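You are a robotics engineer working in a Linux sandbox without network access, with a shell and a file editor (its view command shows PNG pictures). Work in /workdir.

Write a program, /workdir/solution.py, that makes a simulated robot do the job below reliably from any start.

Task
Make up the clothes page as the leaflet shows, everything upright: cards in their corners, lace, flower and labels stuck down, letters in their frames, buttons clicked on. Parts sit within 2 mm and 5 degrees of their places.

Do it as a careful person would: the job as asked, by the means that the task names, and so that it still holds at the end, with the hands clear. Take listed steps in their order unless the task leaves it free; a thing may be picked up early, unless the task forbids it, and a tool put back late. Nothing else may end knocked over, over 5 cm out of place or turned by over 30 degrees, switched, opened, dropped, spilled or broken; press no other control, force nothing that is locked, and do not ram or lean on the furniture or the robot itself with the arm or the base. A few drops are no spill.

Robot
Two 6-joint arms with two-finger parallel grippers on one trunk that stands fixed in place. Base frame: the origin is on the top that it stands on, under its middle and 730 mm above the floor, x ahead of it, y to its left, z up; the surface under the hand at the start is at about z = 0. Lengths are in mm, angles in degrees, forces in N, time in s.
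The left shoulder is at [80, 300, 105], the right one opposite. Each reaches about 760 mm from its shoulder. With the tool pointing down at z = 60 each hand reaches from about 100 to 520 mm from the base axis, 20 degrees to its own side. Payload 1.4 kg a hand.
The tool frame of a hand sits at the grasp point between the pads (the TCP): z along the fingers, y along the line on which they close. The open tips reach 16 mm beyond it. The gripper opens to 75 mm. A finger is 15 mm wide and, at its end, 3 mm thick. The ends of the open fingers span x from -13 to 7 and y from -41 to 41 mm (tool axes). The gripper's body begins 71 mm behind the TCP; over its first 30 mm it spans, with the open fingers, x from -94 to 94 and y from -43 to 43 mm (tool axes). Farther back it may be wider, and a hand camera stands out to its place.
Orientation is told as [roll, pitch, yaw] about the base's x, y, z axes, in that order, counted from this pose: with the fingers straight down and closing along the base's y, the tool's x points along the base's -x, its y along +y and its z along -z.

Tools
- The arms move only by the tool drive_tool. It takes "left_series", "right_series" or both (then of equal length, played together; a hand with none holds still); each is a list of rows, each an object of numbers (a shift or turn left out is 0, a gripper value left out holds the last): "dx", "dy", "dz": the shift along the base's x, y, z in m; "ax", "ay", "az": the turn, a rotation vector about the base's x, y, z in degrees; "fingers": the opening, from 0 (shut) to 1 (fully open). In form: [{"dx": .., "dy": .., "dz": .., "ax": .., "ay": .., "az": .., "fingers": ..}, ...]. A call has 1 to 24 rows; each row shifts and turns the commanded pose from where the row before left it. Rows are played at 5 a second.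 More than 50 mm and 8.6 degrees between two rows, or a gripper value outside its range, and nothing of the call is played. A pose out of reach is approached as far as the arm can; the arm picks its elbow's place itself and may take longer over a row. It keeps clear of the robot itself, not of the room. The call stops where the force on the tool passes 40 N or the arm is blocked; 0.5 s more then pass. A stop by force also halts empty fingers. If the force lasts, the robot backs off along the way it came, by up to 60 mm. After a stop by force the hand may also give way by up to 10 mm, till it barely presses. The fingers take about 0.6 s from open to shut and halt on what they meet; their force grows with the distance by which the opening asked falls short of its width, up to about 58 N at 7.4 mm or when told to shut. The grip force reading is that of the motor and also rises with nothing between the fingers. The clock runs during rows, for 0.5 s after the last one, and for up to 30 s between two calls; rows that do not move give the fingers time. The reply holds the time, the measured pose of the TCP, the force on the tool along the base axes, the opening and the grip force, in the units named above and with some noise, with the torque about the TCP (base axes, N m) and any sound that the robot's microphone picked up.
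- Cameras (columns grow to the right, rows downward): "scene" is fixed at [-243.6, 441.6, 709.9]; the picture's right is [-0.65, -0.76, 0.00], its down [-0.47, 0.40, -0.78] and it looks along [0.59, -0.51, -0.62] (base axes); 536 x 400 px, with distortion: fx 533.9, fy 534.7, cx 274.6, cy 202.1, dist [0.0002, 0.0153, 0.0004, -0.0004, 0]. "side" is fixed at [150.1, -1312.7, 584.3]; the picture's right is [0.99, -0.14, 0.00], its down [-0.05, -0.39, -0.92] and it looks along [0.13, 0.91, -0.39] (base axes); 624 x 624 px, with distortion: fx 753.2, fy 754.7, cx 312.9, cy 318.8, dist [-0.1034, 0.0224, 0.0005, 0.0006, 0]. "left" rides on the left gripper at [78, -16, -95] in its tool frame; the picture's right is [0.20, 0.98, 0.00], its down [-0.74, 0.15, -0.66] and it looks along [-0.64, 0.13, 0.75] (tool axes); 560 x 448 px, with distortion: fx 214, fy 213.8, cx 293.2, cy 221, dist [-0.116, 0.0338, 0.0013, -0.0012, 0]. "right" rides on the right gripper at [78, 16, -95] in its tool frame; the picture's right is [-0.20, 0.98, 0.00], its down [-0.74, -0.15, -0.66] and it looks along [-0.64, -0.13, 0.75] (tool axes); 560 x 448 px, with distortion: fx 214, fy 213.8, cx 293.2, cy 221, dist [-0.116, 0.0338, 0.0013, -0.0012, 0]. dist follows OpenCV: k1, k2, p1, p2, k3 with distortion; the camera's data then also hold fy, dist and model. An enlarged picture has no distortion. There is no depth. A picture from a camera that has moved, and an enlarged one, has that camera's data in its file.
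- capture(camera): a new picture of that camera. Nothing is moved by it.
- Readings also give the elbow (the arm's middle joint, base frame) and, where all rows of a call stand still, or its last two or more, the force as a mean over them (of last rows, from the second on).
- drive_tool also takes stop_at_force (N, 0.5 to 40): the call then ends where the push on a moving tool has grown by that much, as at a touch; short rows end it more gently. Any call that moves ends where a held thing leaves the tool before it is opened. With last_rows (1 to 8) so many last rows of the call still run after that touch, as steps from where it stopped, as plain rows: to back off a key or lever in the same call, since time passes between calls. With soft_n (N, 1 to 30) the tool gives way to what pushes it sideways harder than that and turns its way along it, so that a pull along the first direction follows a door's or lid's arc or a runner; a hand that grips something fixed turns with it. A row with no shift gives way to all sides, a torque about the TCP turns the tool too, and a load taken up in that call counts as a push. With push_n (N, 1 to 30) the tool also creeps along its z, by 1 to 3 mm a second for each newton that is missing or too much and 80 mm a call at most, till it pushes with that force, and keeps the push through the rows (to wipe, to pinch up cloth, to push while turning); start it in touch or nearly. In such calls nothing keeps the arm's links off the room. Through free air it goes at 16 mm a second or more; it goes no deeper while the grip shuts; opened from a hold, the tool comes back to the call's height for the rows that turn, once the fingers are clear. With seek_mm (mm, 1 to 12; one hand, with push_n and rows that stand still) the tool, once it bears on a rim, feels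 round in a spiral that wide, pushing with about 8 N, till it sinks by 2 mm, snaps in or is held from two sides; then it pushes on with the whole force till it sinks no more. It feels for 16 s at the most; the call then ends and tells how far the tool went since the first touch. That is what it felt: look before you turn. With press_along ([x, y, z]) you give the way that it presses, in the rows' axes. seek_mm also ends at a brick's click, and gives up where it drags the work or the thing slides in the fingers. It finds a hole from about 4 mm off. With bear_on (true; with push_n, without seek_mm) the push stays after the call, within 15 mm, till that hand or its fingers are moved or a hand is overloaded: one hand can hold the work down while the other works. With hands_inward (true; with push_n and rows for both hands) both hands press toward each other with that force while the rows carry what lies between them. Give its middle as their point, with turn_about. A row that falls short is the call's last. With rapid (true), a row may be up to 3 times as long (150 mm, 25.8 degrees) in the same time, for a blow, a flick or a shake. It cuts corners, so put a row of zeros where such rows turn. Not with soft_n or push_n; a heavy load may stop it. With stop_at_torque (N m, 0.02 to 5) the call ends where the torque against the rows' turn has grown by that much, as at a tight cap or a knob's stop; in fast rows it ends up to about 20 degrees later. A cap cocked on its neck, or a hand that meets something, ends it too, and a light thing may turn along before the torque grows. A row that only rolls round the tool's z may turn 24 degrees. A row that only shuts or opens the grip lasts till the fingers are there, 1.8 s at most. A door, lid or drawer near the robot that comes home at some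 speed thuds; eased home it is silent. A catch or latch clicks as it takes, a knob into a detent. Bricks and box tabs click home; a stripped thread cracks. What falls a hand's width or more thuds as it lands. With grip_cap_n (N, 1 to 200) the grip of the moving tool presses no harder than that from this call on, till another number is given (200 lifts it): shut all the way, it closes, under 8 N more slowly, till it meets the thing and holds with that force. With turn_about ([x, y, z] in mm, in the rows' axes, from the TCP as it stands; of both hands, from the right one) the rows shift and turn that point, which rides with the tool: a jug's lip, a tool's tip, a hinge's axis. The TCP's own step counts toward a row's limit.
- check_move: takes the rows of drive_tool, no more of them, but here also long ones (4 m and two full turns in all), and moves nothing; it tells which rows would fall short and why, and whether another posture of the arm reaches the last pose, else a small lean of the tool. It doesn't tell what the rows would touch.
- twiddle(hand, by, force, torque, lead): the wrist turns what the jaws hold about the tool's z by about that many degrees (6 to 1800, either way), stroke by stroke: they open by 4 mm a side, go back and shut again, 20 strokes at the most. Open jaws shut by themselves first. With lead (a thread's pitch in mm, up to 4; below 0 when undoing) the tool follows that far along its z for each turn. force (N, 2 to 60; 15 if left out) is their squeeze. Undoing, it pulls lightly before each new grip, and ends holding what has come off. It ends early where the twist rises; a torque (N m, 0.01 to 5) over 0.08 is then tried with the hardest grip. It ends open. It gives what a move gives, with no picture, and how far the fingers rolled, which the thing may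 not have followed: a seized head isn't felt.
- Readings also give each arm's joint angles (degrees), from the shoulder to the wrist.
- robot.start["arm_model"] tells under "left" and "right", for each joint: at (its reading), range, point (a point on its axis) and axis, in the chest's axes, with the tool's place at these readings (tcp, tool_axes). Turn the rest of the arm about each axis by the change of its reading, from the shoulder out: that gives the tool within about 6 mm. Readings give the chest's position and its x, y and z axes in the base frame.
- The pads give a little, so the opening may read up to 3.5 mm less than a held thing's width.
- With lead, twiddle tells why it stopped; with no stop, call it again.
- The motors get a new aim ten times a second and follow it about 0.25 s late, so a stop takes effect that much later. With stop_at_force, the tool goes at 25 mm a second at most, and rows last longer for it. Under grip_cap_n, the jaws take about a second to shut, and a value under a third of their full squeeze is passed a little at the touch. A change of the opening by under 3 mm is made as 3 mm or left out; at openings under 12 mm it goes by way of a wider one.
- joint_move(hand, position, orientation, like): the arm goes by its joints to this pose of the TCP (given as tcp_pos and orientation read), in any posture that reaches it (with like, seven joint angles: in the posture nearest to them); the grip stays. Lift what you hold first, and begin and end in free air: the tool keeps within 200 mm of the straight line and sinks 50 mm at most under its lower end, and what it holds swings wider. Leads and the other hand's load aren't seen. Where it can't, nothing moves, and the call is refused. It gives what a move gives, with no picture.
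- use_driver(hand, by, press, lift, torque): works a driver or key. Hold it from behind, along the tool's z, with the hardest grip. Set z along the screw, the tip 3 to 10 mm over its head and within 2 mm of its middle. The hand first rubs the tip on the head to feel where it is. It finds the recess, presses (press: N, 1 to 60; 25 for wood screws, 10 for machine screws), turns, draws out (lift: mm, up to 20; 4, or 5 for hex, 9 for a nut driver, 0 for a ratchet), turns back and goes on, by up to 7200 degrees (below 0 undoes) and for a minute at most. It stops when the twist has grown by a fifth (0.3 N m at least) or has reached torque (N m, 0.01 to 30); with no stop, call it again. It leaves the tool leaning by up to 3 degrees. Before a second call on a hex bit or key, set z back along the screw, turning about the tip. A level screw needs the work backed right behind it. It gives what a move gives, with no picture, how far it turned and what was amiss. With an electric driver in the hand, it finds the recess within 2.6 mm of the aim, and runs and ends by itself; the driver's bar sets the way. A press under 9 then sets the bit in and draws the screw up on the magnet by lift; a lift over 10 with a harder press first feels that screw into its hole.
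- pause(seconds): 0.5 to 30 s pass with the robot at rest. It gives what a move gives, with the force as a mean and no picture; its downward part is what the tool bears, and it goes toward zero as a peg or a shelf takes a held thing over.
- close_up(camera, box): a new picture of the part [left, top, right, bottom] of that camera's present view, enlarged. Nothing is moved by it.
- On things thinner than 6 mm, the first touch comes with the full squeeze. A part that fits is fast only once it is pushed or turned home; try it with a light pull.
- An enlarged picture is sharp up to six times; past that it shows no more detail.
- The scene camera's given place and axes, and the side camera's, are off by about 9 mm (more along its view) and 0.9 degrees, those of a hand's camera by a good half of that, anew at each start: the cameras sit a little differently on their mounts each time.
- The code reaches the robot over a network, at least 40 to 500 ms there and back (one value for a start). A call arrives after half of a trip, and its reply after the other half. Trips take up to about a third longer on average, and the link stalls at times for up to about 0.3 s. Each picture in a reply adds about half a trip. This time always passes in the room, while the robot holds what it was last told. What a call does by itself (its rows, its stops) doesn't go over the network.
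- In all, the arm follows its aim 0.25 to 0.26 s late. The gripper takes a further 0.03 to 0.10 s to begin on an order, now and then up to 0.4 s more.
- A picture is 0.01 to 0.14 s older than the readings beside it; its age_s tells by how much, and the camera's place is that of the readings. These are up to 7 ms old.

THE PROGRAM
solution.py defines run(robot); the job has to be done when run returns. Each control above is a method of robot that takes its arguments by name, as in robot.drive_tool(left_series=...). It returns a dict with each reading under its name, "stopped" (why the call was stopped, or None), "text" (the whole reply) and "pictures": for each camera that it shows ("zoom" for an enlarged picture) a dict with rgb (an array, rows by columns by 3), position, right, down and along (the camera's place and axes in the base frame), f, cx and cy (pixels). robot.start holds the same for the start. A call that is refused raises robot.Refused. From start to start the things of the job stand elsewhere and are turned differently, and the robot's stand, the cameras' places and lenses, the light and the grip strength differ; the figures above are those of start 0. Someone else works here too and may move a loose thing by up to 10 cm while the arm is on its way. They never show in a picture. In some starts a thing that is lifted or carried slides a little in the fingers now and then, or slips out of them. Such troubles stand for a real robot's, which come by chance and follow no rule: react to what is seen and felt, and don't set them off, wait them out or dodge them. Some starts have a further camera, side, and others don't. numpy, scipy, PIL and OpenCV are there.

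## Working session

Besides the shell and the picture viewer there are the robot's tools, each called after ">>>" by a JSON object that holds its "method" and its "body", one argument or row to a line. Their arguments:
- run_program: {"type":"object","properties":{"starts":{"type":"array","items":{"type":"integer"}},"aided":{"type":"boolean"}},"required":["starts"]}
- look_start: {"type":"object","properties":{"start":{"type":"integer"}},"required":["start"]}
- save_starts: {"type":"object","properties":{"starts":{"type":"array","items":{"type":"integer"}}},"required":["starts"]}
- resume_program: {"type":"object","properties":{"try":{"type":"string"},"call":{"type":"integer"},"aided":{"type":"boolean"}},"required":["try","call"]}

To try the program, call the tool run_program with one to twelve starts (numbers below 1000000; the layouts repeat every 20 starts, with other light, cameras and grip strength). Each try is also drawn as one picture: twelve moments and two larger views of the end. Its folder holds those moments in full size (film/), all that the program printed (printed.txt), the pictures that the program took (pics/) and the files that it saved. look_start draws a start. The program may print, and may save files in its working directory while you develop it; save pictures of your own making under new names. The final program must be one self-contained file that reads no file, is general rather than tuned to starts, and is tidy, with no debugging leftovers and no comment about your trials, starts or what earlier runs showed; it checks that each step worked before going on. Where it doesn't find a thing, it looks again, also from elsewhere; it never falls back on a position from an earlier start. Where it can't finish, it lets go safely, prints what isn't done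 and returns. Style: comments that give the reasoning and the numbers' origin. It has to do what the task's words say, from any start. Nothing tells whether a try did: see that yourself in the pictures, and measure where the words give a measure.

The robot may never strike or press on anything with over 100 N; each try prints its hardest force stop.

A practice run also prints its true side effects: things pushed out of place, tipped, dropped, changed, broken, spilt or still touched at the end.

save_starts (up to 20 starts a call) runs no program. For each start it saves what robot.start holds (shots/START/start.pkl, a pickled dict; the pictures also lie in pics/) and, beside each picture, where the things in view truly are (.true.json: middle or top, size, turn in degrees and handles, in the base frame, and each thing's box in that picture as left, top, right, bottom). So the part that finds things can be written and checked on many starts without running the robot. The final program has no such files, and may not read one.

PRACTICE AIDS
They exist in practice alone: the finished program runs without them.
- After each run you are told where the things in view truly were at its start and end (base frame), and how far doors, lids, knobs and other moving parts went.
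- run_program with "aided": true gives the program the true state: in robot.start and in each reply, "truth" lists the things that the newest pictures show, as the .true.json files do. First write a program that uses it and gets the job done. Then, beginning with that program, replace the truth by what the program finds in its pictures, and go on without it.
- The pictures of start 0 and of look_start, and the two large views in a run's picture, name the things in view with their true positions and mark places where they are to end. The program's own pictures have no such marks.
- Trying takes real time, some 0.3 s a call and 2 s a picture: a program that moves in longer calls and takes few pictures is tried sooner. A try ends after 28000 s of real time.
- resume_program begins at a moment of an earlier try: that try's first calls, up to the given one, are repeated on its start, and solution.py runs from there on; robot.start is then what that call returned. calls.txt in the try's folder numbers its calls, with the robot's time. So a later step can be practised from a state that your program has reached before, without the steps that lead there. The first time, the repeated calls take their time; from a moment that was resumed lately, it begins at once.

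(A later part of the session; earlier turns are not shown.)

```bash
cd /workdir && cat src/70_job*
```

```text
# ---------------------------------------------------------------------------------------------
# The job
# ---------------------------------------------------------------------------------------------

# Pictures of these spots from 210 mm up cover the mat and the table round it.
SURVEY = [np.array([side * x, y, MAT], float) for side in (-1, 1)
          for x, y in ((100, 140), (130, -10), (130, -150), (360, -150), (360, 0), (330, 150))]
ALL_SIDES = (0, 90, 180, 270)


@contextlib.contextmanager
def attempt(subject):
    try:
        yield
    except Mishap as mishap:
        print(f"{subject}: {mishap}")


class Job:
    def __init__(self, robot):
        self.parts = kit()
        self.room = Room(self.parts)
        self.hands = [Hand(robot, side, self.room) for side in ("right", "left")]

    def use(self, hand):
        """The arms share the page, so the one that isn't needed goes out of the way."""
        for other in self.hands:
            if other is not hand:
                other.park()
        return hand

    def get_ready(self):
        for hand in self.hands:
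            self.use(hand).calibrate()
        feet = [hand.foot() for hand in self.hands]
        # The arms' own bases, and the foot of the camera mast behind them.
        for foot in feet + [np.mean(feet, axis=0) - (0, 60)]:
            self.room.add(foot + 46 * circle(16), 110)
        for spot in SURVEY:
            with attempt("survey"):
                hand = self.go_look(spot, 210, (0,))
                hand.look(WIDE_BOX)      # sharp enough for the grid, which teaches the arm's errors out here
                self.scan(hand, spot)

    def go_look(self, spot, height, yaws, slant=0.35):
        """Brings a camera over a spot, from one of these sides if it can be had. Gives the hand."""
        for sides in (yaws, ALL_SIDES):
            options = [(*hand.vantage(spot, height, sides, slant), hand) for hand in self.hands]
            cost, goal, hand = min(options, key=lambda option: option[0] + 12 * option[2].parked)
            if np.isfinite(cost):
                self.use(hand).travel(goal, 12 if height > 150 else 60)
                return hand
        raise Mishap("no camera can be brought over the spot")

    def scan(self, hand, spot):
        """Takes a wide picture; forgets the parts that have gone and looks into what may be a missing one."""
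        view = hand.look()
        self.room.note(view)
        for part in self.parts:
            if part.pose is not None and not part.done and unit(view.camera[:3, 3] - part.pose[:3, 3])[2] > 0.64:
                colours, seen = view.sample(part.pose[:3, 3] + sheet((-4, -4), (4, 4), 1))
                if (seen * likeness(colours.mean(axis=0), MAT_TINT)).mean() > 0.5:
                    part.pose = None
        for part, point in candidates(view, self.room, spot):
            self.identify(hand, part, point, 12 if part.is_flat else 8)

    def identify(self, hand, part, point, reach):
        """Looks for a part near a point in an enlarged picture."""
        view = hand.look(hand.box(point, norm(part.size) / 2 + 0.8 * reach), part)
        part.pose = check_place(view, part)
        near_stand = not part.tumbles and (part.stand is None or norm((point - part.stand)[:2]) < part.size[0] / 2)
        # A grasp that closed on nothing may mean that it lies lower than was thought.
        for on_stand in ((True, False), (False, True))[len(part.failed_grasps) % 3 == 2] if near_stand else (False,):
            if part.pose is None:
                part.pose = recognise(view, self.room, part, point, reach, on_stand)
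                if part.pose is not None and on_stand and part.stand is None:
                    part.stand = part.pose[:3, 3]
                    self.room.add(part.corners(), STAND)
        if part.pose is not None and part.tumbles:
            part.top_known = find_top(view, part)
        if part.pose is not None and part.is_flat and norm((part.pose - part.place)[:2, 3]) > 10:
            learn_print(view, part)
        return view

    def inspect(self, part):
        """Looks closely at where a part was last seen."""
        spot, normal = part.pose[:3, 3].copy(), part.pose[:3, 2]
        spot[2] = min(spot[2], under(self.room.heights(without=part), spot) + 10)
        # A view that misled once would do so again.
        turn = (0, 35, -35)[len(part.failed_grasps) % 3]
        if abs(normal[2]) < 0.7:
            yaw = np.arctan2(normal[0], -normal[1]) / DEGREE + turn
            hand = self.go_look(spot, 125, (yaw, yaw + 180), 0.7)
        else:
            hand = self.go_look(spot, 135, np.add(ALL_SIDES, turn))
        self.scan(hand, spot)
        if part.pose is not None and norm((part.pose[:3, 3] - spot)[:2]) < 1:
            self.identify(hand, part, spot, 8)
            if part.pose is None:
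                self.scan(hand, spot)
        if part.pose is None:
            self.identify(hand, part, spot, 50)

    def locate(self, part):
        """Finds out where a part lies now, looking from more and more places if need be."""
        last = part.place[:3, 3] if part.pose is None else part.pose[:3, 3]
        if part.pose is not None:
            self.inspect(part)
        for yaws, spot in itertools.product(((-60, 60), (0,)), sorted([last] + SURVEY, key=lambda spot: norm(spot - last))):
            if part.pose is not None:
                return
            with attempt(part.name):
                self.scan(self.go_look(spot, 190, yaws), spot)
                if part.pose is not None:
                    self.inspect(part)

    @staticmethod
    def in_place(part):
        if part.pose is None or not (part.fast and part.top_known):
            return False
        miss = gap(part.place, part.pose)
        turn = np.arccos(min(part.pose[2, 2], 1)) / DEGREE if part.kind == "button" else norm(miss[3:])
        rise = part.corners()[:, 2].max() - part.corners(part.place)[:, 2].max()
        # Corners and frames leave under a millimetre of play; what is further out sits on their rim.
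        return norm(miss[:2]) < (2 if part.base else 1.7) and abs(rise) < 1.6 and turn < 5

    def move(self, part, aside=False):
        """Makes the part's next move. Gives False if there is none."""
        move = Planner(self.room, self.hands, part).next_move(aside or not part.top_known)
        if move is not None:
            self.use(move.hand)
            Handling(part, move).carry_out()
        return move is not None

    def make_room(self, part):
        """Moves a tile or button that lies close to the part, or to its place, out of the way."""
        for other in self.parts:
            if other.tumbles and not other.done and other is not part and other.pose is not None:
                if min(norm((other.pose - frame)[:2, 3]) for frame in (part.pose, part.place)) < norm(part.size) / 2 + 25:
                    self.locate(other)
                    if other.pose is not None and self.move(other, aside=True):
                        return True
        return False

    def place(self, part):
        """Looks and moves by turns until the part is seen in its place."""
        for _ in range(8):
            with attempt(part.name):
                self.locate(part)
                part.done = self.in_place(part)
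                if part.done or part.pose is None:
                    return
                part.stuck &= norm((part.pose - part.place)[:2, 3]) < (40 if part.base else 2.5)
                if part.stuck or not (self.move(part) or self.make_room(part)):
                    return

    def make_up(self):
        """Works through the steps in their order; what fails gets another turn at its step's end."""
        for _, parts in itertools.groupby(self.parts, lambda part: part.kind):
            for part in list(parts) * 2:
                if not part.done and (part.base is None or part.base.done):
                    self.place(part)

    def look_over(self):
        """Strikes off whatever no longer shows in its place."""
        for x, y in SIGNS * 45:
            hand = self.go_look(np.array([x, y, 0.0]), 160, ALL_SIDES)
            view = hand.look(hand.box((x, y, 0), 70))
            for part in self.parts:
                if part.done and (part.place[0, 3] > 0, part.place[1, 3] > 0) == (x > 0, y > 0):
                    view.relief = self.room.heights(without=part)
                    part.done = check_place(view, part) is not None


def run(robot):
    job = Job(robot)
    try:
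        job.get_ready()
        job.make_up()
        job.look_over()
        job.make_up()
        job.use(None)
    except (Mishap, robot.Refused) as trouble:
        print("Gave up:", trouble)
    left = [part.name for part in job.parts if not part.done]
    print("Not done: " + ", ".join(left) if left else "The page is made up.")
```

```bash
cd /workdir && cat src/00_head.py src/10_geometry.py src/15_kit.py src/17_parts.py src/20_view.py src/22_grid.py
```

```text
"""Makes up the clothes page."""
import collections
import contextlib
import copy
import functools
import itertools

import cv2
import numpy as np
from numpy.lib.stride_tricks import sliding_window_view
from numpy.linalg import norm
from scipy.ndimage import gaussian_filter1d, maximum_filter1d
from scipy.spatial import cKDTree
from scipy.spatial.transform import Rotation

cv2.setNumThreads(1)
DEGREE = np.pi / 180
UP = np.array([0.0, 0, 1])


# ---------------------------------------------------------------------------------------------
# Rigid motions
# ---------------------------------------------------------------------------------------------

def unit(vectors):
    return vectors / np.maximum(norm(vectors, axis=-1, keepdims=True), 1e-9)


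def rot(*vector):
    """Rotation matrix of a rotation vector in degrees."""
    return cv2.Rodrigues(np.radians(np.array(vector, float).ravel()))[0]


def turn_of(matrix):
    """Rotation vector, in degrees, of a rotation matrix or pose."""
    return np.degrees(Rotation.from_matrix(matrix[..., :3, :3]).as_rotvec())


def pose(place=(0, 0, 0), axes=None):
    out = np.eye(4)
    out[:3, 3] = place
    if axes is not None:
        out[:3, :3] = axes
    return out


def inverse(frame):
    return pose(-frame[:3, 3] @ frame[:3, :3], frame[:3, :3].T)


def apply(frame, points):
    return np.asarray(points, float) @ frame[:3, :3].T + frame[:3, 3]


def moved(frame, step):
    """The frame shifted by step[:3] and turned about its own origin by step[3:] (outer axes)."""
    axes = rot(step[3:]) @ frame[:3, :3] if len(step) > 3 else frame[:3, :3]
    return pose(frame[:3, 3] + np.asarray(step[:3]), axes)


def raised(frame, height):
    return moved(frame, (0, 0, height))


def gap(frame, goal):
    """The step for which moved(frame, step) is the goal."""
    return np.r_[goal[:3, 3] - frame[:3, 3], turn_of(goal[:3, :3] @ frame[:3, :3].T)]


def cross_matrix(v):
    return np.array([[0, -v[2], v[1]], [v[2], 0, -v[0]], [-v[1], v[0], 0.0]])


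def firmness(doubts, axes=np.eye(3)):
    """Inverse covariance of a pose that is unsure by so much along and about these axes."""
    both = np.kron(np.eye(2), axes)
    return both @ np.diag(np.array(doubts, float) ** -2) @ both.T


def linearised(residuals, frame, scale):
    """How firmly residuals fix a pose (an inverse covariance), and how they pull at it.
    Those beyond `scale` fade out (Cauchy weights)."""
    now = residuals(frame)
    slopes = np.array([residuals(moved(frame, step)) - now for step in 0.01 * np.eye(6)]) / 0.01
    weighted = slopes / (scale ** 2 + now ** 2)
    return weighted @ slopes.T, -weighted @ now


def robust_fit(residuals, start, stiffness, scale, rounds=6, first=None):
    """Gauss-Newton fit of a pose, which `stiffness`, an inverse covariance, ties to `start`."""
    step = np.zeros(6) if first is None else gap(start, first)
    for _ in range(rounds):
        firm, pull = linearised(residuals, moved(start, step), scale)
        change = np.linalg.solve(firm + stiffness, pull - stiffness @ step)
        step += change
        if np.abs(change).max() < 0.01:
            break
    return moved(start, step)


# ---------------------------------------------------------------------------------------------
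# The kit. Page frame: origin on the page's middle, X to the reader's right, Y away, Z up.
# Places are those that the leaflet draws; sizes and heights are those of the kit's pieces.
# ---------------------------------------------------------------------------------------------

TABLE, MAT, STAND = -22, -4, 3
MAT_AREA = (-390, -135), (390, 177)
PAGE_AREA = (-101, -101), (101, 101)
STOPS = [((-48, 102), (48, 113)), ((-48, -113), (48, -102)),
         ((102, -48), (113, 48)), ((-113, -48), (-102, 48))]
STOP_HEIGHT, RIM_HEIGHT, STUD_HEIGHT = 5, 2.5, 4
SLOTS = {"outfit": (-57, 26), "floral": (29, 26), "style": (-57, -54), "brands": (29, -54)}
FRAMES = [(x, 80) for x in range(-75, 76, 25)]
STUDS = [(86, y) for y in (46, 6, -34, -74)]
SIGNS = np.array([(1, 1), (-1, 1), (-1, -1), (1, -1)])


def bar(middle, half):
    return np.subtract(middle, half), np.add(middle, half)


# The legs of the photo corners, and the walls of the letter frames.
RIMS = ([bar(slot + sign * offset, half) for slot in SLOTS.values() for sign in SIGNS
         for offset, half in (((40, 25), (1.3, 7)), ((34.5, 30.5), (7, 1.3)))]
        + [bar(frame + sign * np.array(offset), half) for frame in FRAMES for sign in (1, -1)
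           for offset, half in (((11, 0), (1.3, 12)), ((0, 11), (12, 1.3)))])

# The page's polka dots: 23 rows, every other one shifted by half a step.
DOT_PITCH = 8.989
DOTS = np.array([(x, 99.16 - DOT_PITCH * row, 0) for row in range(23)
                 for x in np.arange(-92.39 - DOT_PITCH / 2 * (row % 2), 99, DOT_PITCH)])
DOT_TREE = cKDTree(DOTS)

# The mat's 25 mm grid, which is printed a little unevenly, as bars between its crossings:
# middle, way along, way across.
GRID_X = np.arange(-375, 376, 25) + np.resize([0.13, 0.25, 0.37, -0.23, -0.11, 0.01], 31)
GRID_Y = np.arange(-129, 172, 25) - np.array([-3, 20, 6, 28, 9, 32, 16, 0, 23, 41, 26, 6, 25]) / 100
GRID = np.array([((x, y + 12.5, MAT), (0, 1, 0), (1, 0, 0)) for x in GRID_X for y in GRID_Y[:-1]]
                + [((x + 12.5, y, MAT), (1, 0, 0), (0, 1, 0)) for x in GRID_X[:-1] for y in GRID_Y])
GRID = GRID[abs(GRID[:, 0]).max(axis=1) > 115]

# Outlines of the letters, in tenths of a millimetre, each with the light side to its right.
LETTERS = {
    "C": "20,-54 -1,-56 -20,-51 -36,-41 -46,-25 -50,-2 -47,22 -36,41 -20,51 -1,55 24,52 40,43 50,25 31,19 "
         "25,29 19,34 9,37 0,37 -15,32 -24,20 -27,5 -26,-12 -21,-26 -13,-34 -1,-38 14,-37 24,-31 33,-18 "
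         "52,-25 48,-34 39,-44 29,-51",
    "L": "42,-53 -37,-53 -37,53 -14,53 -14,-36 42,-36",
    "T": "11,-53 -11,-53 -11,36 -45,36 -45,53 45,53 45,36 11,36",
    "H": "-45,-53 -45,53 -23,53 -23,11 23,11 23,53 45,53 45,-53 23,-53 23,-8 -23,-8 -23,-53",
    "E": "45,-53 -41,-53 -41,53 42,53 42,36 -18,36 -18,9 38,9 38,-8 -18,-8 -18,-36 45,-36",
    "S": "25,-52 4,-55 -20,-53 -34,-47 -44,-35 -47,-25 -25,-22 -22,-30 -18,-34 -6,-38 14,-37 21,-33 24,-27 "
         "24,-20 19,-14 10,-10 -24,-2 -32,3 -38,9 -42,19 -41,34 -36,43 -27,50 -6,55 17,53 32,48 41,37 43,28 "
         "22,25 15,35 3,39 -13,37 -20,29 -19,21 -14,16 29,4 37,-1 43,-8 46,-19 44,-36 37,-45"}
PEARL_RADIUS, PEARL_HEIGHT = 1.75, 6.3     # the bead in the flower's heart, over the flower's middle
OUTLINE, RIDGE, PRINT = range(3)


def circle(count):
    turns = np.arange(count) * 2 * np.pi / count
    return np.c_[np.cos(turns), np.sin(turns)]


def letter_marks(letter):
    """A letter's edges. An edge is a point, the way along the edge and the way across it."""
    if letter == "O":
        # Two ovals, a hair fuller at the shoulders than at the foot.
        ring = circle(48) @ (1, 1j)
        loops = [ring * (5.51 - 0.05 * ring ** 2 + (0.006 - 0.014j) * ring ** 3 - 0.1 * ring ** 4).real,
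                 (ring * (3.49 - 0.33 * ring ** 2 - (0.003 + 0.011j) * ring ** 3 - 0.05 * ring ** 4).real)[::-1]]
    else:
        loops = [np.array([pair.split(",") for pair in LETTERS[letter].split()], float) @ (0.1, 0.1j)]
    marks = []
    for loop in loops:
        corners = np.c_[loop.real, loop.imag, np.full(len(loop), SHAPES["tile"].size[2] / 2)]
        for a, b in zip(np.roll(corners, 1, axis=0), corners):
            count, along = int(norm(b - a) / 1.1) + 1, unit(b - a)
            marks += [(a + (b - a) * (n + 0.5) / count, along, np.cross(along, UP)) for n in range(count)]
    return np.array(marks)


class Shape:
    """An upright box or cylinder with rounded edges, kept as points along those edges."""

    def __init__(self, size, rounding=0.0, is_round=False):
        self.size, self.rounding, self.is_round = np.array(size, float), rounding, is_round
        plan = circle(40) if is_round else SIGNS
        self.corners = np.array([(*xy, z) for xy in plan[::1 + is_round] for z in (1, -1)]) * self.size / 2
        top = np.c_[plan, np.ones(len(plan))] * (self.size / 2 - rounding)
        bottom = top * (1, 1, -1)
        walls = unit(np.cross(top - np.roll(top, 1, axis=0), UP))
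        samples = []
        for k, wall in enumerate(walls):
            for a, b, other in ((top[k - 1], top[k], UP), (bottom[k - 1], bottom[k], -UP),
                                (top[k - 1], bottom[k - 1], walls[k - 1])):
                count = int(norm(b - a) / self.size.max() * 20) + 1
                samples += [(a + (b - a) * (n + 0.5) / count, unit(b - a), wall, other) for n in range(count)]
        self.points, self.along, self.face, self.other_face = np.array(samples).transpose(1, 0, 2)

    def edges(self, eye):
        """The edges that show from `eye`, and whether each is outline or a ridge within it."""
        sight = unit(eye - self.points)
        facing = np.array([(sight * face).sum(axis=1) for face in (self.face, self.other_face)])
        between = self.face + self.other_face
        outline = facing.prod(axis=0) < 0
        shown = outline | ((facing.min(axis=0) > 0.2) & (norm(between, axis=1) < 1.5))
        out = unit(np.cross(self.along, sight))
        out *= np.where((out * between).sum(axis=1) < 0, -1, 1)[:, None]
        points = self.points + self.rounding * np.where(outline[:, None], out, unit(between))
        return np.stack([points, self.along, out], axis=1)[shown], np.where(outline, OUTLINE, RIDGE)[shown]


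SHAPES = {"card": Shape((76, 57, 5)), "lace": Shape((74, 20, 4)), "flower": Shape((26, 26, 16), 3, True),
          "label": Shape((40, 13, 6), 0.5), "tile": Shape((18, 18, 12), 0.8), "button": Shape((16, 16, 10), 0.8, True)}


class Part:
    def __init__(self, name, kind, place, colour, base=None):
        self.name, self.kind, self.shape, self.base = name, kind, SHAPES[kind], base
        self.size = self.shape.size
        self.place = raised(pose(place), self.size[2] / 2)
        self.tint, self.shade = np.array(colour[:2]), colour[2]
        self.is_flat = kind in ("card", "lace", "label")
        self.marks = letter_marks(name[-1]) if kind == "tile" else np.zeros((0, 3, 3))
        self.tumbles = kind in ("tile", "button")
        self.pose = None
        self.stand = None
        self.top_known = not self.tumbles
        self.stuck = False                        # pressed down for good: a pull would lift the page
        self.fast = kind in ("card", "tile")      # the others have to be glued or clicked on first
        self.done = False
        self.failed_grasps = []

    def unlettered(self):
        twin = copy.copy(self)
        twin.marks = self.marks[:0]
        return twin

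    def corners(self, frame=None):
        return apply(self.pose if frame is None else frame, self.shape.corners)

    def edges(self, eye):
        """The shape's edges and the print's, in the part's frame; the latter point to the light side."""
        edges, roles = self.shape.edges(eye)
        sight = unit(eye - UP * self.size[2] / 2)
        marks = self.marks
        if self.kind == "flower":
            across = unit(np.cross(sight, (0.6, 0.8, 0)))
            ring = circle(24) @ np.array([across, np.cross(sight, across)])
            marks = np.stack([UP * PEARL_HEIGHT + PEARL_RADIUS * ring, np.cross(ring, sight), -ring], axis=1)
        if sight[2] < 0.2:
            return edges, roles
        return np.concatenate([edges, marks]), np.r_[roles, np.full(len(marks), PRINT)]


def kit():
    """The parts in the leaflet's order. A colour is log red/green, log blue/green and log
    brightness, all against the page's white."""
    colours = {"outfit": (0.25, 0.09, -0.63), "floral": (0.23, -0.04, -0.31),
               "style": (0.05, 0.03, -0.2), "brands": (0.1, -0.16, -0.37)}
    parts = [Part(name + " card", "card", (*slot, 0), colours[name]) for name, slot in SLOTS.items()]
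    _, floral, _, brands = parts
    x, y = SLOTS["floral"]
    lace = Part("lace", "lace", (x, y, 5), (0.07, 0.03, -0.22), floral)
    parts += [lace, Part("flower", "flower", (x - 18, y, 9), (0.21, -0.135, -0.9), lace)]
    x, y = SLOTS["brands"]
    parts += [Part(name + " label", "label", (x - 8, y + up, 5), colour, brands) for name, up, colour in (
        ("grey", 17, (-0.02, 0.05, -0.46)), ("red", 0, (0.73, 0.1, -0.67)), ("black", -17, (0, 0, -1.0)))]
    tints = (0.82, 0.1), (0.42, -0.45), (0.15, -0.7), (-0.33, -0.33), (-0.62, 0.01), (-0.34, 0.36), (0.22, 0.42)
    parts += [Part("letter " + letter, "tile", (*frame, 0), (*tint, -0.8))
              for letter, frame, tint in zip("CLOTHES", FRAMES, tints)]
    return parts + [Part(f"button {n}", "button", (*stud, 0), (0.14, -0.36, -0.55)) for n, stud in enumerate(STUDS, 1)]


# ---------------------------------------------------------------------------------------------
# Pictures
# ---------------------------------------------------------------------------------------------

BLACK = 5          # added to pixel values, so that grain in the dark does not pass for colour
FEWEST_DOTS, FEWEST_BARS = 8, 10


def read_pose(reply, side):
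    turn = Rotation.from_euler("xyz", reply[side + "_orientation"], degrees=True)
    return pose(reply[side + "_tcp_pos"], turn.as_matrix() @ np.diag([-1.0, 1, -1]))


def camera_pose(picture):
    axes = np.c_[picture["right"], picture["down"], picture["along"]]
    return pose(picture["position"], rot(turn_of(axes)))


def blur(image, sigma):
    return cv2.GaussianBlur(image, (0, 0), sigma)


def disc(radius):
    return cv2.getStructuringElement(cv2.MORPH_ELLIPSE, (2 * int(round(radius)) + 1,) * 2)


def sheet(low, high, pitch, height=0.0):
    """A level grid of points, indexed [y, x]."""
    x, y = np.meshgrid(*(np.arange(a, b + pitch / 2, pitch) for a, b in zip(low, high)))
    return np.dstack([x, y, np.full(x.shape, height)])


class View:
    """A picture with its lens and its camera's pose in the page frame."""

    def __init__(self, picture, camera):
        self.rgb = np.ascontiguousarray(picture["rgb"])
        self.size = np.array(self.rgb.shape[1::-1])
        self.focal = np.array([picture["f"], picture.get("fy", picture["f"])], float)
        # The robot counts from the first pixel's corner, OpenCV from its middle.
        self.centre = np.array([picture["cx"], picture["cy"]]) - 0.5
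        self.distortion = np.array(picture.get("dist", np.zeros(5)), float)
        self.camera = camera
        self.clear = np.ones(self.rgb.shape[:2], np.uint8)
        self.white = np.ones(3, np.float32)
        self.relief = None
        self.ties = 1e-3 * np.eye(6)      # how firmly the camera's pose is known
        self.dots = self.bars = 0

    def project(self, points, camera=None):
        camera = self.camera if camera is None else camera
        local = (np.asarray(points, float) - camera[:3, 3]) @ camera[:3, :3]
        flat = np.clip(local[..., :2] / np.maximum(local[..., 2:], 1), -8, 8)
        if self.distortion.any():
            k1, k2, p1, p2, k3 = self.distortion
            x, y = flat[..., 0], flat[..., 1]
            r2 = x * x + y * y
            gain = 1 + r2 * (k1 + r2 * (k2 + r2 * k3))
            flat = np.stack([x * gain + 2 * p1 * x * y + p2 * (r2 + 2 * x * x),
                             y * gain + p1 * (r2 + 2 * y * y) + 2 * p2 * x * y], -1)
        return np.clip(flat * self.focal + self.centre, -9999, 9999)

    def rays(self, pixels):
        """Directions in the page frame in which these pixels look."""
        flat = (np.asarray(pixels, float).reshape(-1, 1, 2) - self.centre) / self.focal
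        flat = cv2.undistortPointsIter(flat, np.eye(3), self.distortion, None, None, (3, 40, 1e-9))
        return np.c_[flat[:, 0], np.ones(len(flat))] @ self.camera[:3, :3].T

    def on_level(self, pixels, height):
        rays = self.rays(pixels)
        return self.camera[:3, 3] + rays * (height - self.camera[2, 3]) / np.minimum(rays[:, 2:], -0.01)

    @staticmethod
    def at(image, pixels):
        grid = np.float32(pixels).reshape(-1, pixels.shape[-2], 2)
        values = cv2.remap(image, grid, None, cv2.INTER_LINEAR)
        return values.reshape(pixels.shape[:-1] + image.shape[2:])

    def colours(self, pixels):
        """Log colours against the page's white, in which a shadow only adds a constant; and
        whether each pixel shows the room rather than the gripper."""
        values = np.log((self.at(self.rgb, pixels).astype(np.float32) + BLACK) / self.white)
        return values, self.at(self.clear, pixels) > 0

    def sample(self, points):
        return self.colours(self.project(points))

    def reaches(self, points):
        """Whether the camera sees these points past the low things that stand before them."""
        path = points + np.array([2.5, 4, 7, 11, 16, 22])[:, None, None] * unit(self.camera[:3, 3] - points)
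        return (under(self.relief, path) < path[..., 2] + 0.3).all(axis=0)

    def facing(self, frame):
        """Cosine of the angle between a frame's z and the way to the camera."""
        return unit(apply(inverse(frame), self.camera[:3, 3]))[2]


# ---------------------------------------------------------------------------------------------
# The page's polka dots tell where a camera is
# ---------------------------------------------------------------------------------------------

def find_dots(view, reach):
    """Pixels of all that looks like a dot within `reach` of the page's supposed middle."""
    pitch = 0.4
    grid = sheet((-reach, -reach), (reach, reach), pitch)
    colours, seen = view.sample(grid)
    # Pink ink takes away green and blue, by about a fifth; anything darker is an edge.
    ink = 0.6 * colours[..., 1] + 0.4 * colours[..., 2]
    score = blur(ink, 1.5 / pitch) - blur(ink, 0.7 / pitch)
    smooth, around = blur(ink, 0.5 / pitch), disc(3 / pitch)
    good = ((cv2.dilate(smooth, around) - cv2.erode(smooth, around) < 0.36)
            & (cv2.erode(np.uint8(seen), around, borderValue=0) > 0)
            & (score > 0.025) & (score == cv2.dilate(score, around)))
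    y, x = np.nonzero(good)
    points = grid[y, x]
    for axis, (dy, dx) in enumerate(((0, 1), (1, 0))):
        before, here, after = score[y - dy, x - dx], score[y, x], score[y + dy, x + dx]
        points[:, axis] += pitch * (before - after) / (2 * (before - 2 * here + after) - 1e-9)
    return view.project(points[view.reaches(points)])


def fit_dots(view, pixels):
    """Corrects a camera pose that is within 4 mm or so; gives the number of dots that agree."""
    if len(pixels) < FEWEST_DOTS:
        return 0
    guess = view.camera
    # The page lies loose between its stops.
    ties = np.linalg.inv(np.linalg.inv(view.ties) + np.diag([0.5, 0.5, 0, 0, 0, 0.15]) ** 2)
    seen = view.on_level(pixels, 0)
    offsets = DOTS[DOT_TREE.query(seen)[1]] - seen
    votes = (norm(offsets[:, None] - offsets, axis=2) < 0.7).sum(axis=1)
    view.camera = moved(guess, offsets[votes.argmax()])

    def residuals(camera):
        return (view.project(DOTS[nearest], camera) - pixels)[distance < limit].ravel()
    for limit in (1.5, 0.7):
        distance, nearest = DOT_TREE.query(view.on_level(pixels, 0))
        view.camera = robust_fit(residuals, guess, ties, 0.3, rounds=10, first=view.camera)
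    agreeing = int((DOT_TREE.query(view.on_level(pixels, 0))[0] < 0.25).sum())
    if agreeing < FEWEST_DOTS:
        view.camera = guess
        return 0
    view.ties = ties + linearised(residuals, view.camera, 0.5)[0]
    return agreeing


def find_page(view):
    """Finds the camera's pose from a guess that may be off by 10 degrees and 150 mm."""
    pixels = find_dots(view, 240)
    if len(pixels) < 60:
        return False
    # The steps between neighbouring dots fix the camera's turn and height.
    steps = DOT_PITCH * np.array([(1, 0), (-1, 0), (0.5, 1), (-0.5, 1), (0.5, -1), (-0.5, -1)])
    for limit in (3, 2, 1):
        seen = view.on_level(pixels, 0)[:, :2]
        pairs = cKDTree(seen).query_pairs(1.4 * DOT_PITCH, output_type="ndarray")
        miss = norm((seen[pairs[:, 1]] - seen[pairs[:, 0]])[:, None] - steps, axis=2)
        close = miss.min(axis=1, initial=9) < limit
        if close.sum() < 60:
            return False
        pairs, wanted = pairs[close], steps[miss.argmin(axis=1)[close]]

        def residuals(camera):
            view.camera = camera
            spots = view.on_level(pixels, 0)[:, :2]
            return (spots[pairs[:, 1]] - spots[pairs[:, 0]] - wanted).ravel()
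        view.camera = robust_fit(residuals, view.camera, view.ties, 0.3)

    # The dark corners and frames tell which dot is which.
    drawing = np.zeros((211, 211), np.float32)
    for low, high in RIMS:
        cv2.rectangle(drawing, np.int32(np.round(low) + 105), np.int32(np.round(high) + 105), -1, -1)
    colours, seen = view.sample(sheet((-270, -210), (270, 210), 1, RIM_HEIGHT / 2))
    edges = np.clip(blur(colours[..., 1], 1.2) - blur(colours[..., 1], 4), -0.4, 0.4)
    edges *= cv2.erode(np.uint8(seen), disc(7))
    match = cv2.matchTemplate(edges, blur(drawing, 1.2) - blur(drawing, 4), cv2.TM_CCORR)
    x, y = cv2.minMaxLoc(match)[3]
    view.camera = moved(view.camera, (165 - x, 105 - y, 0))
    lattice = pixels[np.unique(pairs)]
    return fit_dots(view, lattice) > 0.7 * len(lattice)


def fit_grid(view):
    """Corrects a camera pose by the faint grid on the mat; gives the number of its bars that agree."""
    guess = view.camera
    near = (norm(GRID[:, 0] - guess[:3, 3], axis=1) < 2.2 * guess[2, 3]) & view.sample(GRID[:, 0])[1]
    middles, along, across = GRID[near].transpose(1, 0, 2)
    agreeing = np.zeros(0, bool)
    for reach, scale in ((9, 1.0), (1.5, 0.15))[:2 * near.any()]:
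        offsets = np.arange(-reach - 3, reach + 3.1, 0.25)
        colours, seen = view.sample(middles[:, None] + offsets[:, None] * across[:, None]
                                    + np.arange(-10, 10.1, 0.5)[:, None, None, None] * along[:, None])
        bare = (seen & (likeness(gaussian_filter1d(colours, 3, axis=0), MAT_TINT) > 0.02)).all(axis=0)
        light = colours.mean(axis=(0, 3))
        dip = gaussian_filter1d(light, 4.5) - gaussian_filter1d(light, 1.5)
        dip *= maximum_filter1d(~bare, 17) == 0
        rows, index = np.arange(len(dip)), 12 + dip[:, 12:-12].argmax(axis=1)
        before, peak, after = (dip[rows, index + k] for k in (-1, 0, 1))
        good = (peak > 0.004) & (peak >= np.maximum(before, after)) & (np.minimum(before, after) > 0)
        found = offsets[index] + 0.125 * (before - after) / np.minimum(before - 2 * peak + after, -1e-9)
        if good.sum() < FEWEST_BARS:
            break
        sights = apply(inverse(view.camera), (middles + found[:, None] * across)[good])

        def residuals(camera):
            rays = sights @ camera[:3, :3].T
            spots = camera[:3, 3] + rays * (MAT - camera[2, 3]) / rays[:, 2:]
            return ((spots - middles[good]) * across[good]).sum(axis=1)
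        shift = [-np.median(found[good & (way != 0)]) if (good & (way != 0)).any() else 0 for way in across.T]
        view.camera = robust_fit(residuals, guess, view.ties, scale, rounds=10, first=moved(view.camera, shift))
        agreeing = (abs(residuals(view.camera)) < 0.35) & (reach < 2)
    if agreeing.sum() < max(FEWEST_BARS, 0.6 * len(agreeing)):
        view.camera = guess
        return 0
    view.ties = view.ties + linearised(residuals, view.camera, 0.25)[0]
    return int(agreeing.sum())
```

```bash
cd /workdir && cat src/25_fit.py src/40_room.py src/42_find.py
```

```text
# ---------------------------------------------------------------------------------------------
# Fitting a part's shape to a picture
# ---------------------------------------------------------------------------------------------

def tint_of(colours):
    """Red and blue against green: the part of a colour that shade leaves alone."""
    return colours[..., [0, 2]] - colours[..., 1:2]


def tint_gap(colours, tint):
    """Distance from a tint, which gloss and deep shade may thin down to two thirds."""
    tints = tint_of(colours)
    strength = np.clip(tints @ tint / max(tint @ tint, 1e-6), 0.65, 1.25)
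    return norm(tints - strength[..., None] * tint, axis=-1)


def likeness(colours, tint):
    return np.exp(-0.5 * (tint_gap(colours, tint) / (0.025 + 0.08 * norm(tint))) ** 2)


def contrasts(colours):
    """Channels in which to look for edges; tint counts double, since shadows have none."""
    return np.concatenate([colours.mean(axis=-1, keepdims=True), 2 * tint_of(colours)], axis=-1)


def search_shape(view, part, frames, reach):
    """Slides each of these poses, which share a line of sight, up to `reach` across that line.
    Gives (score, slid pose) for all, best first: edges must meet edges that run the same way."""
    eye = view.camera[:3, 3]
    sight = frames[0][:3, 3] - eye
    across = unit(np.cross(view.camera[:3, 1], sight))
    screen = pose(eye, np.c_[across, np.cross(unit(sight), across), unit(sight)])
    distance, pitch = norm(sight), min(1.0, part.size.max() / 30)
    slide = int(reach / pitch)
    half = slide + int(0.7 * norm(part.size) / pitch) + 4
    colours, seen = view.sample(apply(screen, sheet([-half * pitch] * 2, [half * pitch] * 2, pitch, distance)))
    seen = cv2.erode(np.uint8(seen), disc(1)) > 0
    down, right = np.gradient(blur(contrasts(colours), 1.0), axis=(0, 1))
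    ways = np.arange(12) * np.pi / 12
    steep = np.array([norm(right * np.cos(way) + down * np.sin(way), axis=2) for way in ways], np.float32)
    steep = np.maximum(steep - 1.5 * np.roll(steep, 6, axis=0), 0)
    window = (2 * slide + 1,) * 2
    edginess = sliding_window_view(np.where(seen, steep / (steep + 0.04), 0.2), window, axis=(1, 2))
    smooth = blur(colours, 1.0)
    own = 1 - likeness(smooth, MAT_TINT) if part.is_flat else likeness(smooth, part.tint)
    own = sliding_window_view(np.float32(np.where(seen, own, 0.3)), window)

    results = []
    for frame in frames:
        # A flat part's print is too fine for this search.
        edges, roles = (part.shape if part.is_flat else part).edges(apply(inverse(frame), eye))
        points, along, out = edges.transpose(1, 0, 2)
        local = apply(inverse(screen) @ frame, [points, points + along, points - 1.3 * out, points + 1.3 * out])
        on, ahead, inside, outside = local[..., :2] / local[..., 2:] * distance / pitch + half - slide + 0.5
        way = np.int32(np.round(np.arctan2(*(ahead - on).T[::-1]) * 12 / np.pi) + 6) % 12
        on, inside, outside = np.int32(np.clip([on, inside, outside], 0, 2 * (half - slide)))[..., ::-1]
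        evidence = edginess[way, *on.T]
        if not (part.is_flat and len(part.marks)):
            rim = roles == OUTLINE
            evidence[rim] = (evidence[rim] + own[*inside[rim].T] - own[*outside[rim].T]) / 2
        x, y = cv2.minMaxLoc(evidence.mean(axis=0))[3]
        scale = pitch * norm(frame[:3, 3] - eye) / distance
        frame = moved(frame, screen[:3, :2] @ (x - slide, y - slide) * scale)
        shown = view.reaches(apply(frame, points))
        results.append((evidence[shown, y, x].sum() / max(shown.sum(), 0.65 * len(shown)), frame))
    return sorted(results, key=lambda result: -result[0])


def measure_edges(view, frame, edges, signed, reach):
    """How far across each of these edges the picture has one, how clear that is (0 for none),
    and whether the place can be seen at all. Signed edges must go from dark to light."""
    points, along, out = edges.transpose(1, 0, 2)
    offsets = np.arange(-reach - 0.6, reach + 0.61, 0.1)
    lines = points[:, None] + offsets[:, None] * out[:, None]
    colours, seen = view.sample(apply(frame, [lines + shift * along[:, None] for shift in (-0.3, 0, 0.3)]))
    slopes = gaussian_filter1d(contrasts(colours.mean(axis=0)), 1.8, axis=1, order=1)
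    # A blurred edge lies where the brightness itself is steepest, not its logarithm.
    light = gaussian_filter1d(np.exp(colours.mean(axis=(0, 3))), 1.8, axis=1)
    steep = norm(slopes, axis=2) * light / light.mean(axis=1, keepdims=True)
    steep *= (slopes[..., 0] > 0) | ~np.reshape(signed, (-1, 1))
    index = 6 + (steep * np.exp(-0.5 * (offsets / reach) ** 2))[:, 6:-6].argmax(axis=1)
    rows = np.arange(len(points))
    for _ in range(2):
        index += steep[rows[:, None], index[:, None] + (-1, 0, 1)].argmax(axis=1) - 1
    before, peak, after = (steep[rows, index + k] for k in (-1, 0, 1))
    found = offsets[index] + 0.05 * (before - after) / np.minimum(before - 2 * peak + after, -1e-9)
    shown = seen[1, rows, index] & view.reaches(apply(frame, points))
    good = shown & (peak >= np.maximum(before, after)) & (peak > 0.008)
    return np.where(good, found, 0), good * peak / (peak + 0.01), shown


def fit_shape(view, part, frame, stiffness, anchor=None):
    """Draws a pose that is within a millimetre or so onto the picture's edges. Gives it with
    the share of its edges that the picture has. `stiffness` ties it to `anchor`."""
    anchor = frame if anchor is None else anchor
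    for reach in (1.5, 0.9, 0.6):
        edges, roles = part.edges(apply(inverse(frame), view.camera[:3, 3]))
        # A rounded ridge has no sharp place, and neither has the outline of petals.
        used = roles == PRINT if part.kind == "flower" else (roles != RIDGE) | (part.shape.rounding == 0)
        if not used.any():
            return frame, 0.0
        found, clarity, shown = measure_edges(view, frame, edges[used], roles[used] == PRINT, reach)
        good = clarity > 0
        if good.sum() < 8:
            return frame, 0.0
        points, along, out = edges[used][good].transpose(1, 0, 2)
        targets = apply(frame, points + found[good, None] * out)
        normals = unit(np.cross(targets - view.camera[:3, 3], along @ frame[:3, :3].T))

        def residuals(trial):
            return ((apply(trial, points) - targets) * normals).sum(axis=1) * clarity[good]
        # Neighbouring points err alike: together they are worth about a dozen.
        frame = robust_fit(residuals, anchor, stiffness * good.sum() / 12, reach / 4, rounds=8, first=frame)
    return frame, (np.abs(residuals(frame)) < 0.3 * clarity[good]).sum() / max(shown.sum(), 0.4 * len(shown))


def learn_print(view, part):
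    """Notes the clearest edges of a flat part's print; they tell it from whatever lies behind."""
    pitch, inside = 0.15, part.size[:2] / 2 - 1.2
    grid = sheet(-inside, inside, pitch, part.size[2] / 2)
    outline = fit_shape(view, part.unlettered(), part.pose, firmness([5, 5, 2, 0.5, 0.5, 8]))[0]
    colours, seen = view.sample(apply(outline, grid))
    light = blur(np.exp(colours.mean(axis=2)), 0.25 / pitch)
    slopes = np.dstack([*np.gradient(light, pitch)[::-1], np.zeros_like(light)])
    steep = norm(slopes, axis=2) * cv2.erode(np.uint8(seen), disc(0.5 / pitch), borderValue=0)
    peaks = (steep == cv2.dilate(steep, disc(np.sqrt(inside.prod()) / 20 / pitch))) & (steep > 0.15 * light)
    across = unit(slopes[peaks])
    marks = np.stack([grid[peaks], np.cross(across, UP), across], axis=1)
    part.marks = marks[np.argsort(-steep[peaks])[:200]]


def read_letter(view, part, frame):
    """Of the eight ways in which a tile fills this outline, the one whose letter the picture
    shows; None if it shows none."""
    points, _, across = part.marks[..., :2].transpose(1, 0, 2)
    # What a slightly wrong pose or a blurred, fatter stroke would do to the edges.
    allowed = np.c_[across, across * points[:, :1], across * points[:, 1:], np.ones(len(points))]
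    best, least = None, 0.2
    for flip, turn in itertools.product((0, 180), (0, 90, 180, 270)):
        trial = frame @ pose(axes=rot(flip, 0, 0) @ rot(0, 0, turn))
        if view.facing(trial) > 0.2:
            found, clarity, shown = measure_edges(view, trial, part.marks, True, 1.2)
            good = clarity > 0.6
            if good.mean() > 0.6:
                found -= allowed @ np.linalg.lstsq(np.vstack([allowed[good], np.diag([0, 0, 20, 20, 20, 20, 1])]),
                                                   np.r_[found[good], np.zeros(7)], rcond=None)[0]
                misfit = np.sqrt(np.mean(np.where(good, np.minimum(abs(found), 0.4), 0.4)[shown] ** 2))
                if misfit < least:
                    best, least = trial, misfit
    return best


# ---------------------------------------------------------------------------------------------
# What the hand must keep clear of
# ---------------------------------------------------------------------------------------------

FULL_OPENING = 75
FINGER_FRONT, FINGER_BACK = 5.7, -6.5    # the flat end of a finger, along the hand's x


def finger(opening, heights):
    """Points on the finger at +y, at these heights over its end. It is a plate with one upright
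    edge and one at 45 degrees, 3 mm thick at the end and 24 mm at the root."""
    return np.array([(x, opening / 2 + y, -h) for h in heights
                     for x in np.linspace(FINGER_BACK - h, FINGER_FRONT, 3)
                     for y in (0, np.interp(h, (0, 28, 66), (2.8, 8, 24)))])


def jaws(opening):
    one = finger(opening, (0, 3, 6, 10, 15, 21, 28, 40))
    return np.vstack([one, one * (1, -1, 1)])


# The undersides of the gripper's body, of the camera and of the wrist, in the hand frame.
BODY = np.array([*itertools.product((-94, -60, -27, 6), (-48, -16, 16, 48), (-72,)),
                 *itertools.product((55, 105), (-40, -13, 13, 40), (-88, -140)),
                 *itertools.product((-100, -44, 12), (-50, 50), (-180,))])


# Height maps of the work place have one cell to the millimetre.
MAP_LOW, MAP_HIGH = np.array([-600, -400]), np.array([640, 400])


def cells(points):
    return np.int32(np.clip(np.asarray(points)[..., :2], MAP_LOW, MAP_HIGH) - MAP_LOW + 0.5)


def under(heights, points):
    at = cells(points)
    return heights[at[..., 1], at[..., 0]]


def headroom(heights, frames, points):
    """For each frame, how far its points could sink before one touches."""
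    frames = np.float32(frames).reshape(-1, 4, 4)
    placed = np.float32(points) @ frames[:, :3, :3].transpose(0, 2, 1) + frames[:, None, :3, 3]
    return (placed[..., 2] - under(heights, placed)).min(axis=1)


def grown(heights, margin):
    return cv2.dilate(heights, disc(margin) if margin < 5 else np.ones((2 * margin + 1,) * 2))


class Room:
    """What is known of the work place."""

    def __init__(self, parts):
        self.parts = parts
        self.floor = np.full((MAP_HIGH - MAP_LOW + 1)[::-1], TABLE, np.float32)
        for areas, height in (([MAT_AREA], MAT), ([PAGE_AREA], 0), (STOPS, STOP_HEIGHT), (RIMS, RIM_HEIGHT),
                              ([bar(stud, 2) for stud in STUDS], STUD_HEIGHT)):
            for low, high in areas:
                cv2.rectangle(self.floor, cells(low), cells(high), height, -1)
        self.fixed = self.floor.copy()
        self.clutter = self.floor.copy()
        self.table = sheet(MAP_LOW, MAP_HIGH, 2, TABLE)
        self.seen, self.bare = np.zeros((2, *self.table.shape[:2]), bool)

    def add(self, corners, height):
        """Enters a thing that stays where it is."""
        top = np.full_like(self.fixed, TABLE)
        cv2.fillConvexPoly(top, cv2.convexHull(cells(corners)), height)
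        self.fixed = np.maximum(self.fixed, top)

    def note(self, view):
        """Enters as clutter whatever big patch of the table no picture has shown bare."""
        colours, seen = view.sample(self.table)
        seen &= norm(self.table - view.camera[:3, 3], axis=2) < 420
        self.seen |= seen
        self.bare |= opened(seen & is_bare(blur(colours, 0.7)), 2) > 0
        covered = opened(self.seen & ~self.bare & (self.floor[::2, ::2] == TABLE), 9)
        # Beside the mat that is a crumpled cloth; behind it, the leaflet, leaning back by 30 degrees.
        rise = np.minimum(4 * 2 * cv2.distanceTransform(covered, cv2.DIST_L2, 3), 45)
        x, y, (end, back) = self.table[..., 0], self.table[..., 1], MAT_AREA[1]
        foot = (covered > 0) & (abs(x) < end) & (y > back) & (y < back + 45)
        if foot.any():
            rise = np.where((x >= x[foot].min()) & (x <= x[foot].max()) & (y > back),
                            1.8 * np.maximum(y - y[foot].min(), 0), rise)
        self.clutter = cv2.resize(np.float32(TABLE + rise), self.floor.shape[::-1])

    def heights(self, without=None):
        """The map with all known parts on it."""
        heights = self.floor.copy()
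        known = [part.corners() for part in self.parts if part.pose is not None and part is not without]
        for corners in sorted(known, key=lambda points: points[:, 2].max()):
            cv2.fillConvexPoly(heights, cv2.convexHull(cells(corners)), corners[:, 2].max())
        return np.maximum(heights, np.maximum(self.fixed, self.clutter))


# ---------------------------------------------------------------------------------------------
# Finding parts
# ---------------------------------------------------------------------------------------------

MAT_TINT, TABLE_TINT = np.array([-0.21, -0.01]), np.array([0.07, -0.16])
POOR_FIT, FAIR_FIT, GOOD_FIT = 0.5, 0.6, 0.85      # shares of a part's edges that the picture has


def is_bare(colours):
    """Whether a colour is the mat's, the table's or a blend of the two."""
    tints, span = tint_of(colours) - MAT_TINT, TABLE_TINT - MAT_TINT
    return norm(tints - np.clip(tints @ span / (span @ span), -0.1, 1.1)[..., None] * span, axis=-1) < 0.055


def opened(mask, radius):
    return cv2.morphologyEx(np.uint8(mask), cv2.MORPH_OPEN, disc(radius))


def candidates(view, room, spot):
    """Yields (part, point on a line of sight) where a wide picture may show a missing part.
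    Parts that the caller finds meanwhile are left out from then on."""
    pitch = 1.5
    grid = sheet(spot[:2] - (220, 180), spot[:2] + (220, 180), pitch)
    colours, seen = view.sample(grid)
    colours = blur(colours, 0.7)
    eye = view.camera[:3, 3]
    usable = ((cv2.erode(np.uint8(seen), disc(10 / pitch), borderValue=0) > 0) & (unit(eye - grid)[..., 2] > 0.64)
              & (under(room.clutter, eye + (grid - eye) * (1 - TABLE / eye[2])) < TABLE + 25))

    def free():
        mask = np.zeros(seen.shape, np.uint8)
        for part in room.parts:
            if part.pose is not None and norm(part.pose[:3, 3] - spot) < 280:
                shadow = (view.on_level(view.project(part.corners()), 0) - grid[0, 0])[:, :2] / pitch
                cv2.fillConvexPoly(mask, cv2.convexHull(np.int32(np.clip(shadow, -999, 999))), 1)
        return cv2.dilate(mask, disc(2)) == 0

    # Flat parts are islands on the mat. Sides and stands add to their size; a grey one's rim fades into the mat.
    things = seen & free() & (under(room.floor, grid) == MAT) & (likeness(colours, MAT_TINT) < 0.1)
    for outline in cv2.findContours(opened(things, 3), cv2.RETR_EXTERNAL, cv2.CHAIN_APPROX_SIMPLE)[0]:
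        middle, sides, _ = cv2.minAreaRect(outline)
        x, y = np.clip(np.int32(middle), 0, np.subtract(seen.shape[::-1], 1))
        island = cv2.erode(cv2.fillPoly(np.zeros(seen.shape, np.uint8), [outline], 1), disc(2)) > 0
        extras = {part: np.sort(sides)[::-1] * pitch - part.size[:2] for part in room.parts if part.is_flat}
        fitting = [part for part, extra in extras.items() if -11 < extra.min() and extra.max() < 22]
        for part in sorted(fitting, key=lambda part: colour_gap(part, colours[island]))[:2]:
            if part.pose is None and (usable & free())[y, x]:
                yield part, grid[y, x]

    # The others are spots of their own tint, outside any card that isn't known yet.
    usable &= opened(things, 19 / pitch) == 0
    missing = {tuple(part.tint): part for part in room.parts if part.pose is None and not part.is_flat}
    spots = []
    for part in missing.values():
        like = np.float32(likeness(colours, part.tint) * (seen & free()))
        strength = blur(like, 4 / pitch) - blur(like, 12 / pitch)
        peaks = usable & (strength == cv2.dilate(strength, disc(9))) & (strength > 0.3)
        spots += [(strength[y, x], y, x, tuple(part.tint)) for y, x in np.argwhere(peaks)]
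    for _, y, x, tint in sorted(spots, reverse=True)[:16]:
        part = next((part for part in room.parts if part.pose is None and tuple(part.tint) == tint), None)
        if part and free()[y, x]:
            yield part, grid[y, x]


def colour_gap(part, colours):
    """How unlike a part these colours are on average; shade counts little."""
    mean = colours.reshape(-1, 3).mean(axis=0)
    return np.hypot(norm(tint_of(mean) - part.tint), 0.2 * (mean.mean() - part.shade))


def face_points(part, share):
    """A grid on the middle of a part's top."""
    half = part.size[:2] / 2 * share
    return sheet(-half, half, half.min() / 6, part.size[2] / 2).reshape(-1, 3)


def foot_of(part, frame):
    return part.corners(frame)[:, 2].min()


def lies(part, leaning):
    """Turns in which a part may lie, one for each way that it can look."""
    if part.is_flat:
        # Until its print is known, a part counts as laid out for the reader, give or take 90 degrees.
        limit = 180 if len(part.marks) else 90
        tips = [rot(*(tip * way), 0) for tip in (8, 20) for way in circle(4)] if leaning else [np.eye(3)]
        return [rot(0, 0, yaw) @ tip for yaw in range(-limit, limit, 3) for tip in tips]
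    tips = (15, 30, 45, 60, 75) if leaning else (0, 90)
    return [rot(0, 0, yaw) @ rot(tip, 0, 0) for tip in tips
            for yaw in range(0, {0: 1 if part.shape.is_round else 90, 90: 180}.get(tip, 360), 6 + 4 * leaning)]


def recognise(view, room, part, point, reach, on_stand):
    """The pose of a part that lies somewhere within `reach` of a line of sight, or None."""
    pixel = view.project(point)
    ground = np.concatenate([view.on_level(pixel, height) for height in (8, TABLE)])
    levels = {STAND} if on_stand else {*under(room.floor, ground), *under(view.relief, ground)}
    uneven = np.ptp(under(view.relief, ground.mean(axis=0) + sheet((-1, -1), (1, 1), 0.2) * (reach + part.size[0] / 2)))
    plain = part if part.kind != "tile" else part.unlettered()
    best, quality, to_beat = None, 0.0, 0.0
    for leaning in (False, True):
        frames = [pose(view.on_level(pixel, level - foot_of(part, pose(axes=axes)))[0], axes)
                  for level in levels for axes in lies(part, leaning)]
        ties = loosely(part, 0.5 if on_stand else 3, 10 if leaning else 0.3)
        found = search_shape(view, plain, frames, reach)
        flat, on_side = ([pair for pair in found if (abs(pair[1][2, 2]) > 0.7) == way] for way in (True, False))
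        for score, frame in flat[:6 if part.is_flat else 4] + on_side[:4]:
            if on_stand:
                frame = slid(view, frame, STAND - foot_of(part, frame))
            frame, share = fit_shape(view, plain, frame, ties)
            # A tile on its side can have the outline of one that lies flat; a legible letter settles it.
            merit = score * share * (1.4 if part.kind == "tile" and read_letter(view, part, frame) is not None else 1)
            # A leaning pose has more ways to fit, so it has to fit clearly better.
            if merit > max(quality, to_beat):
                best, quality = frame, merit
        if on_stand or not uneven or not 0.15 < quality < (0.75 if part.kind == "tile" else 0.55):
            break
        to_beat = 1.45 * quality
    if quality < 0.35 or not has_colour_of(view, room, part, best):
        return None
    return set_down(view, plain, best, on_stand)


def has_colour_of(view, room, part, frame):
    """Whether what fills this outline is in full view, and more like this part than like another."""
    if part.is_flat:
        points = face_points(part, 0.9)
    else:
        edges, roles = part.shape.edges(apply(inverse(frame), view.camera[:3, 3]))
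        points = (edges[:, 0] - 1.5 * edges[:, 2])[roles == OUTLINE]
    colours, seen = view.sample(apply(frame, points))
    shown = seen & view.reaches(apply(frame, points))
    rivals = [other for other in room.parts if other.kind == part.kind or not (part.is_flat or other.is_flat)]
    if seen.mean() < 0.85 or shown.mean() < 0.3:
        return False
    # A flat top keeps its colour; the shaded sides of a tile lose much of theirs.
    limits = [0.13 if part.is_flat else 0.35] + [colour_gap(other, colours[shown]) for other in rivals]
    return colour_gap(part, colours[shown]) <= min(limits)


def loosely(part, height, tilt):
    """Ties for a fit. Of the flower only the pearl is fitted, which tells no turn and no distance."""
    return firmness([5, 5, 0.05, 0.01, 0.01, 0.01] if part.kind == "flower" else [5, 5, height, tilt, tilt, 8])


def slid(view, frame, rise):
    """The frame slid along its line of sight till it is that much higher."""
    sight = view.camera[:3, 3] - frame[:3, 3]
    return moved(frame, sight * rise / sight[2])


def set_down(view, part, frame, on_stand):
    """Size tells distance only to a few millimetres, so the part is slid along the line of
    sight onto the nearest thing that can bear it."""
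    levels = np.unique(STAND if on_stand else under(view.relief, frame[:3, 3] + sheet((-6, -6), (6, 6), 3)))
    rise = min(levels - foot_of(part, frame), key=abs)
    return frame if abs(rise) > 8 else fit_shape(view, part, slid(view, frame, rise), loosely(part, 0.1, 0.3))[0]


def track(view, part, frame, stiffness, turns=(), reach=0):
    """A part's pose near a known one, and the share of its edges that fit there. If they fit
    badly, it is also sought within `reach`, turned by each of `turns`."""
    part = part if part.top_known else part.unlettered()
    best, most = fit_shape(view, part, frame, stiffness)
    if reach and most < GOOD_FIT:
        frames = [moved(frame, np.r_[0, 0, 0, turn]) for turn in turns]
        for _, nearest in search_shape(view, part, frames, reach)[:4]:
            found, share = fit_shape(view, part, nearest, stiffness, frame)
            # Among so many poses one will fit by chance, so it has to fit clearly better.
            if share > max(FAIR_FIT, most + 0.1):
                best, most = found, share
    return best, most


def check_place(view, part):
    """The pose of a part that was last seen at its place; None if it doesn't show there."""
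    if part.pose is None or not part.top_known or norm((part.pose - part.place)[:3, 3]) > 5:
        return None
    level = pose((*part.pose[:2, 3], part.place[2, 3]), rot(0, 0, np.arctan2(*part.pose[1::-1, 0]) / DEGREE))
    frame, share = track(view, part, level, loosely(part, 0.1, 0.3), np.outer((-4, 0, 4), UP), 3)
    if part.kind == "card":
        frame, share = track(view, part, frame, loosely(part, 0.1, 2))     # it may ride on a corner's rim
    return frame if share > (0.8 if part.tumbles else 0.65) else None


def find_top(view, part):
    """Turns the pose of a tile or button within its outline to suit the face that shows.
    Gives False if no face shows well enough to tell."""
    frame = part.pose if view.facing(part.pose) > 0 else part.pose @ pose(axes=rot(180, 0, 0))
    points = apply(frame, face_points(part, 0.6 if part.kind == "tile" else 0.42))
    colours, seen = view.sample(points)
    seen &= view.reaches(points)
    if view.facing(frame) < 0.25 or seen.mean() < 0.6:
        return False
    dark, middle, light = np.percentile(colours[seen].mean(axis=1), (6, 50, 94))
    if part.kind == "tile":
        lettered = read_letter(view, part, frame)
        if lettered is None and light - dark > 0.35:
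            return False
        underside, frame = lettered is None, frame if lettered is None else lettered
    else:
        underside = middle - dark > 0.25      # the socket is a dark hole
    part.pose = frame @ pose(axes=rot(180 * underside, 0, 0))
    return True
```

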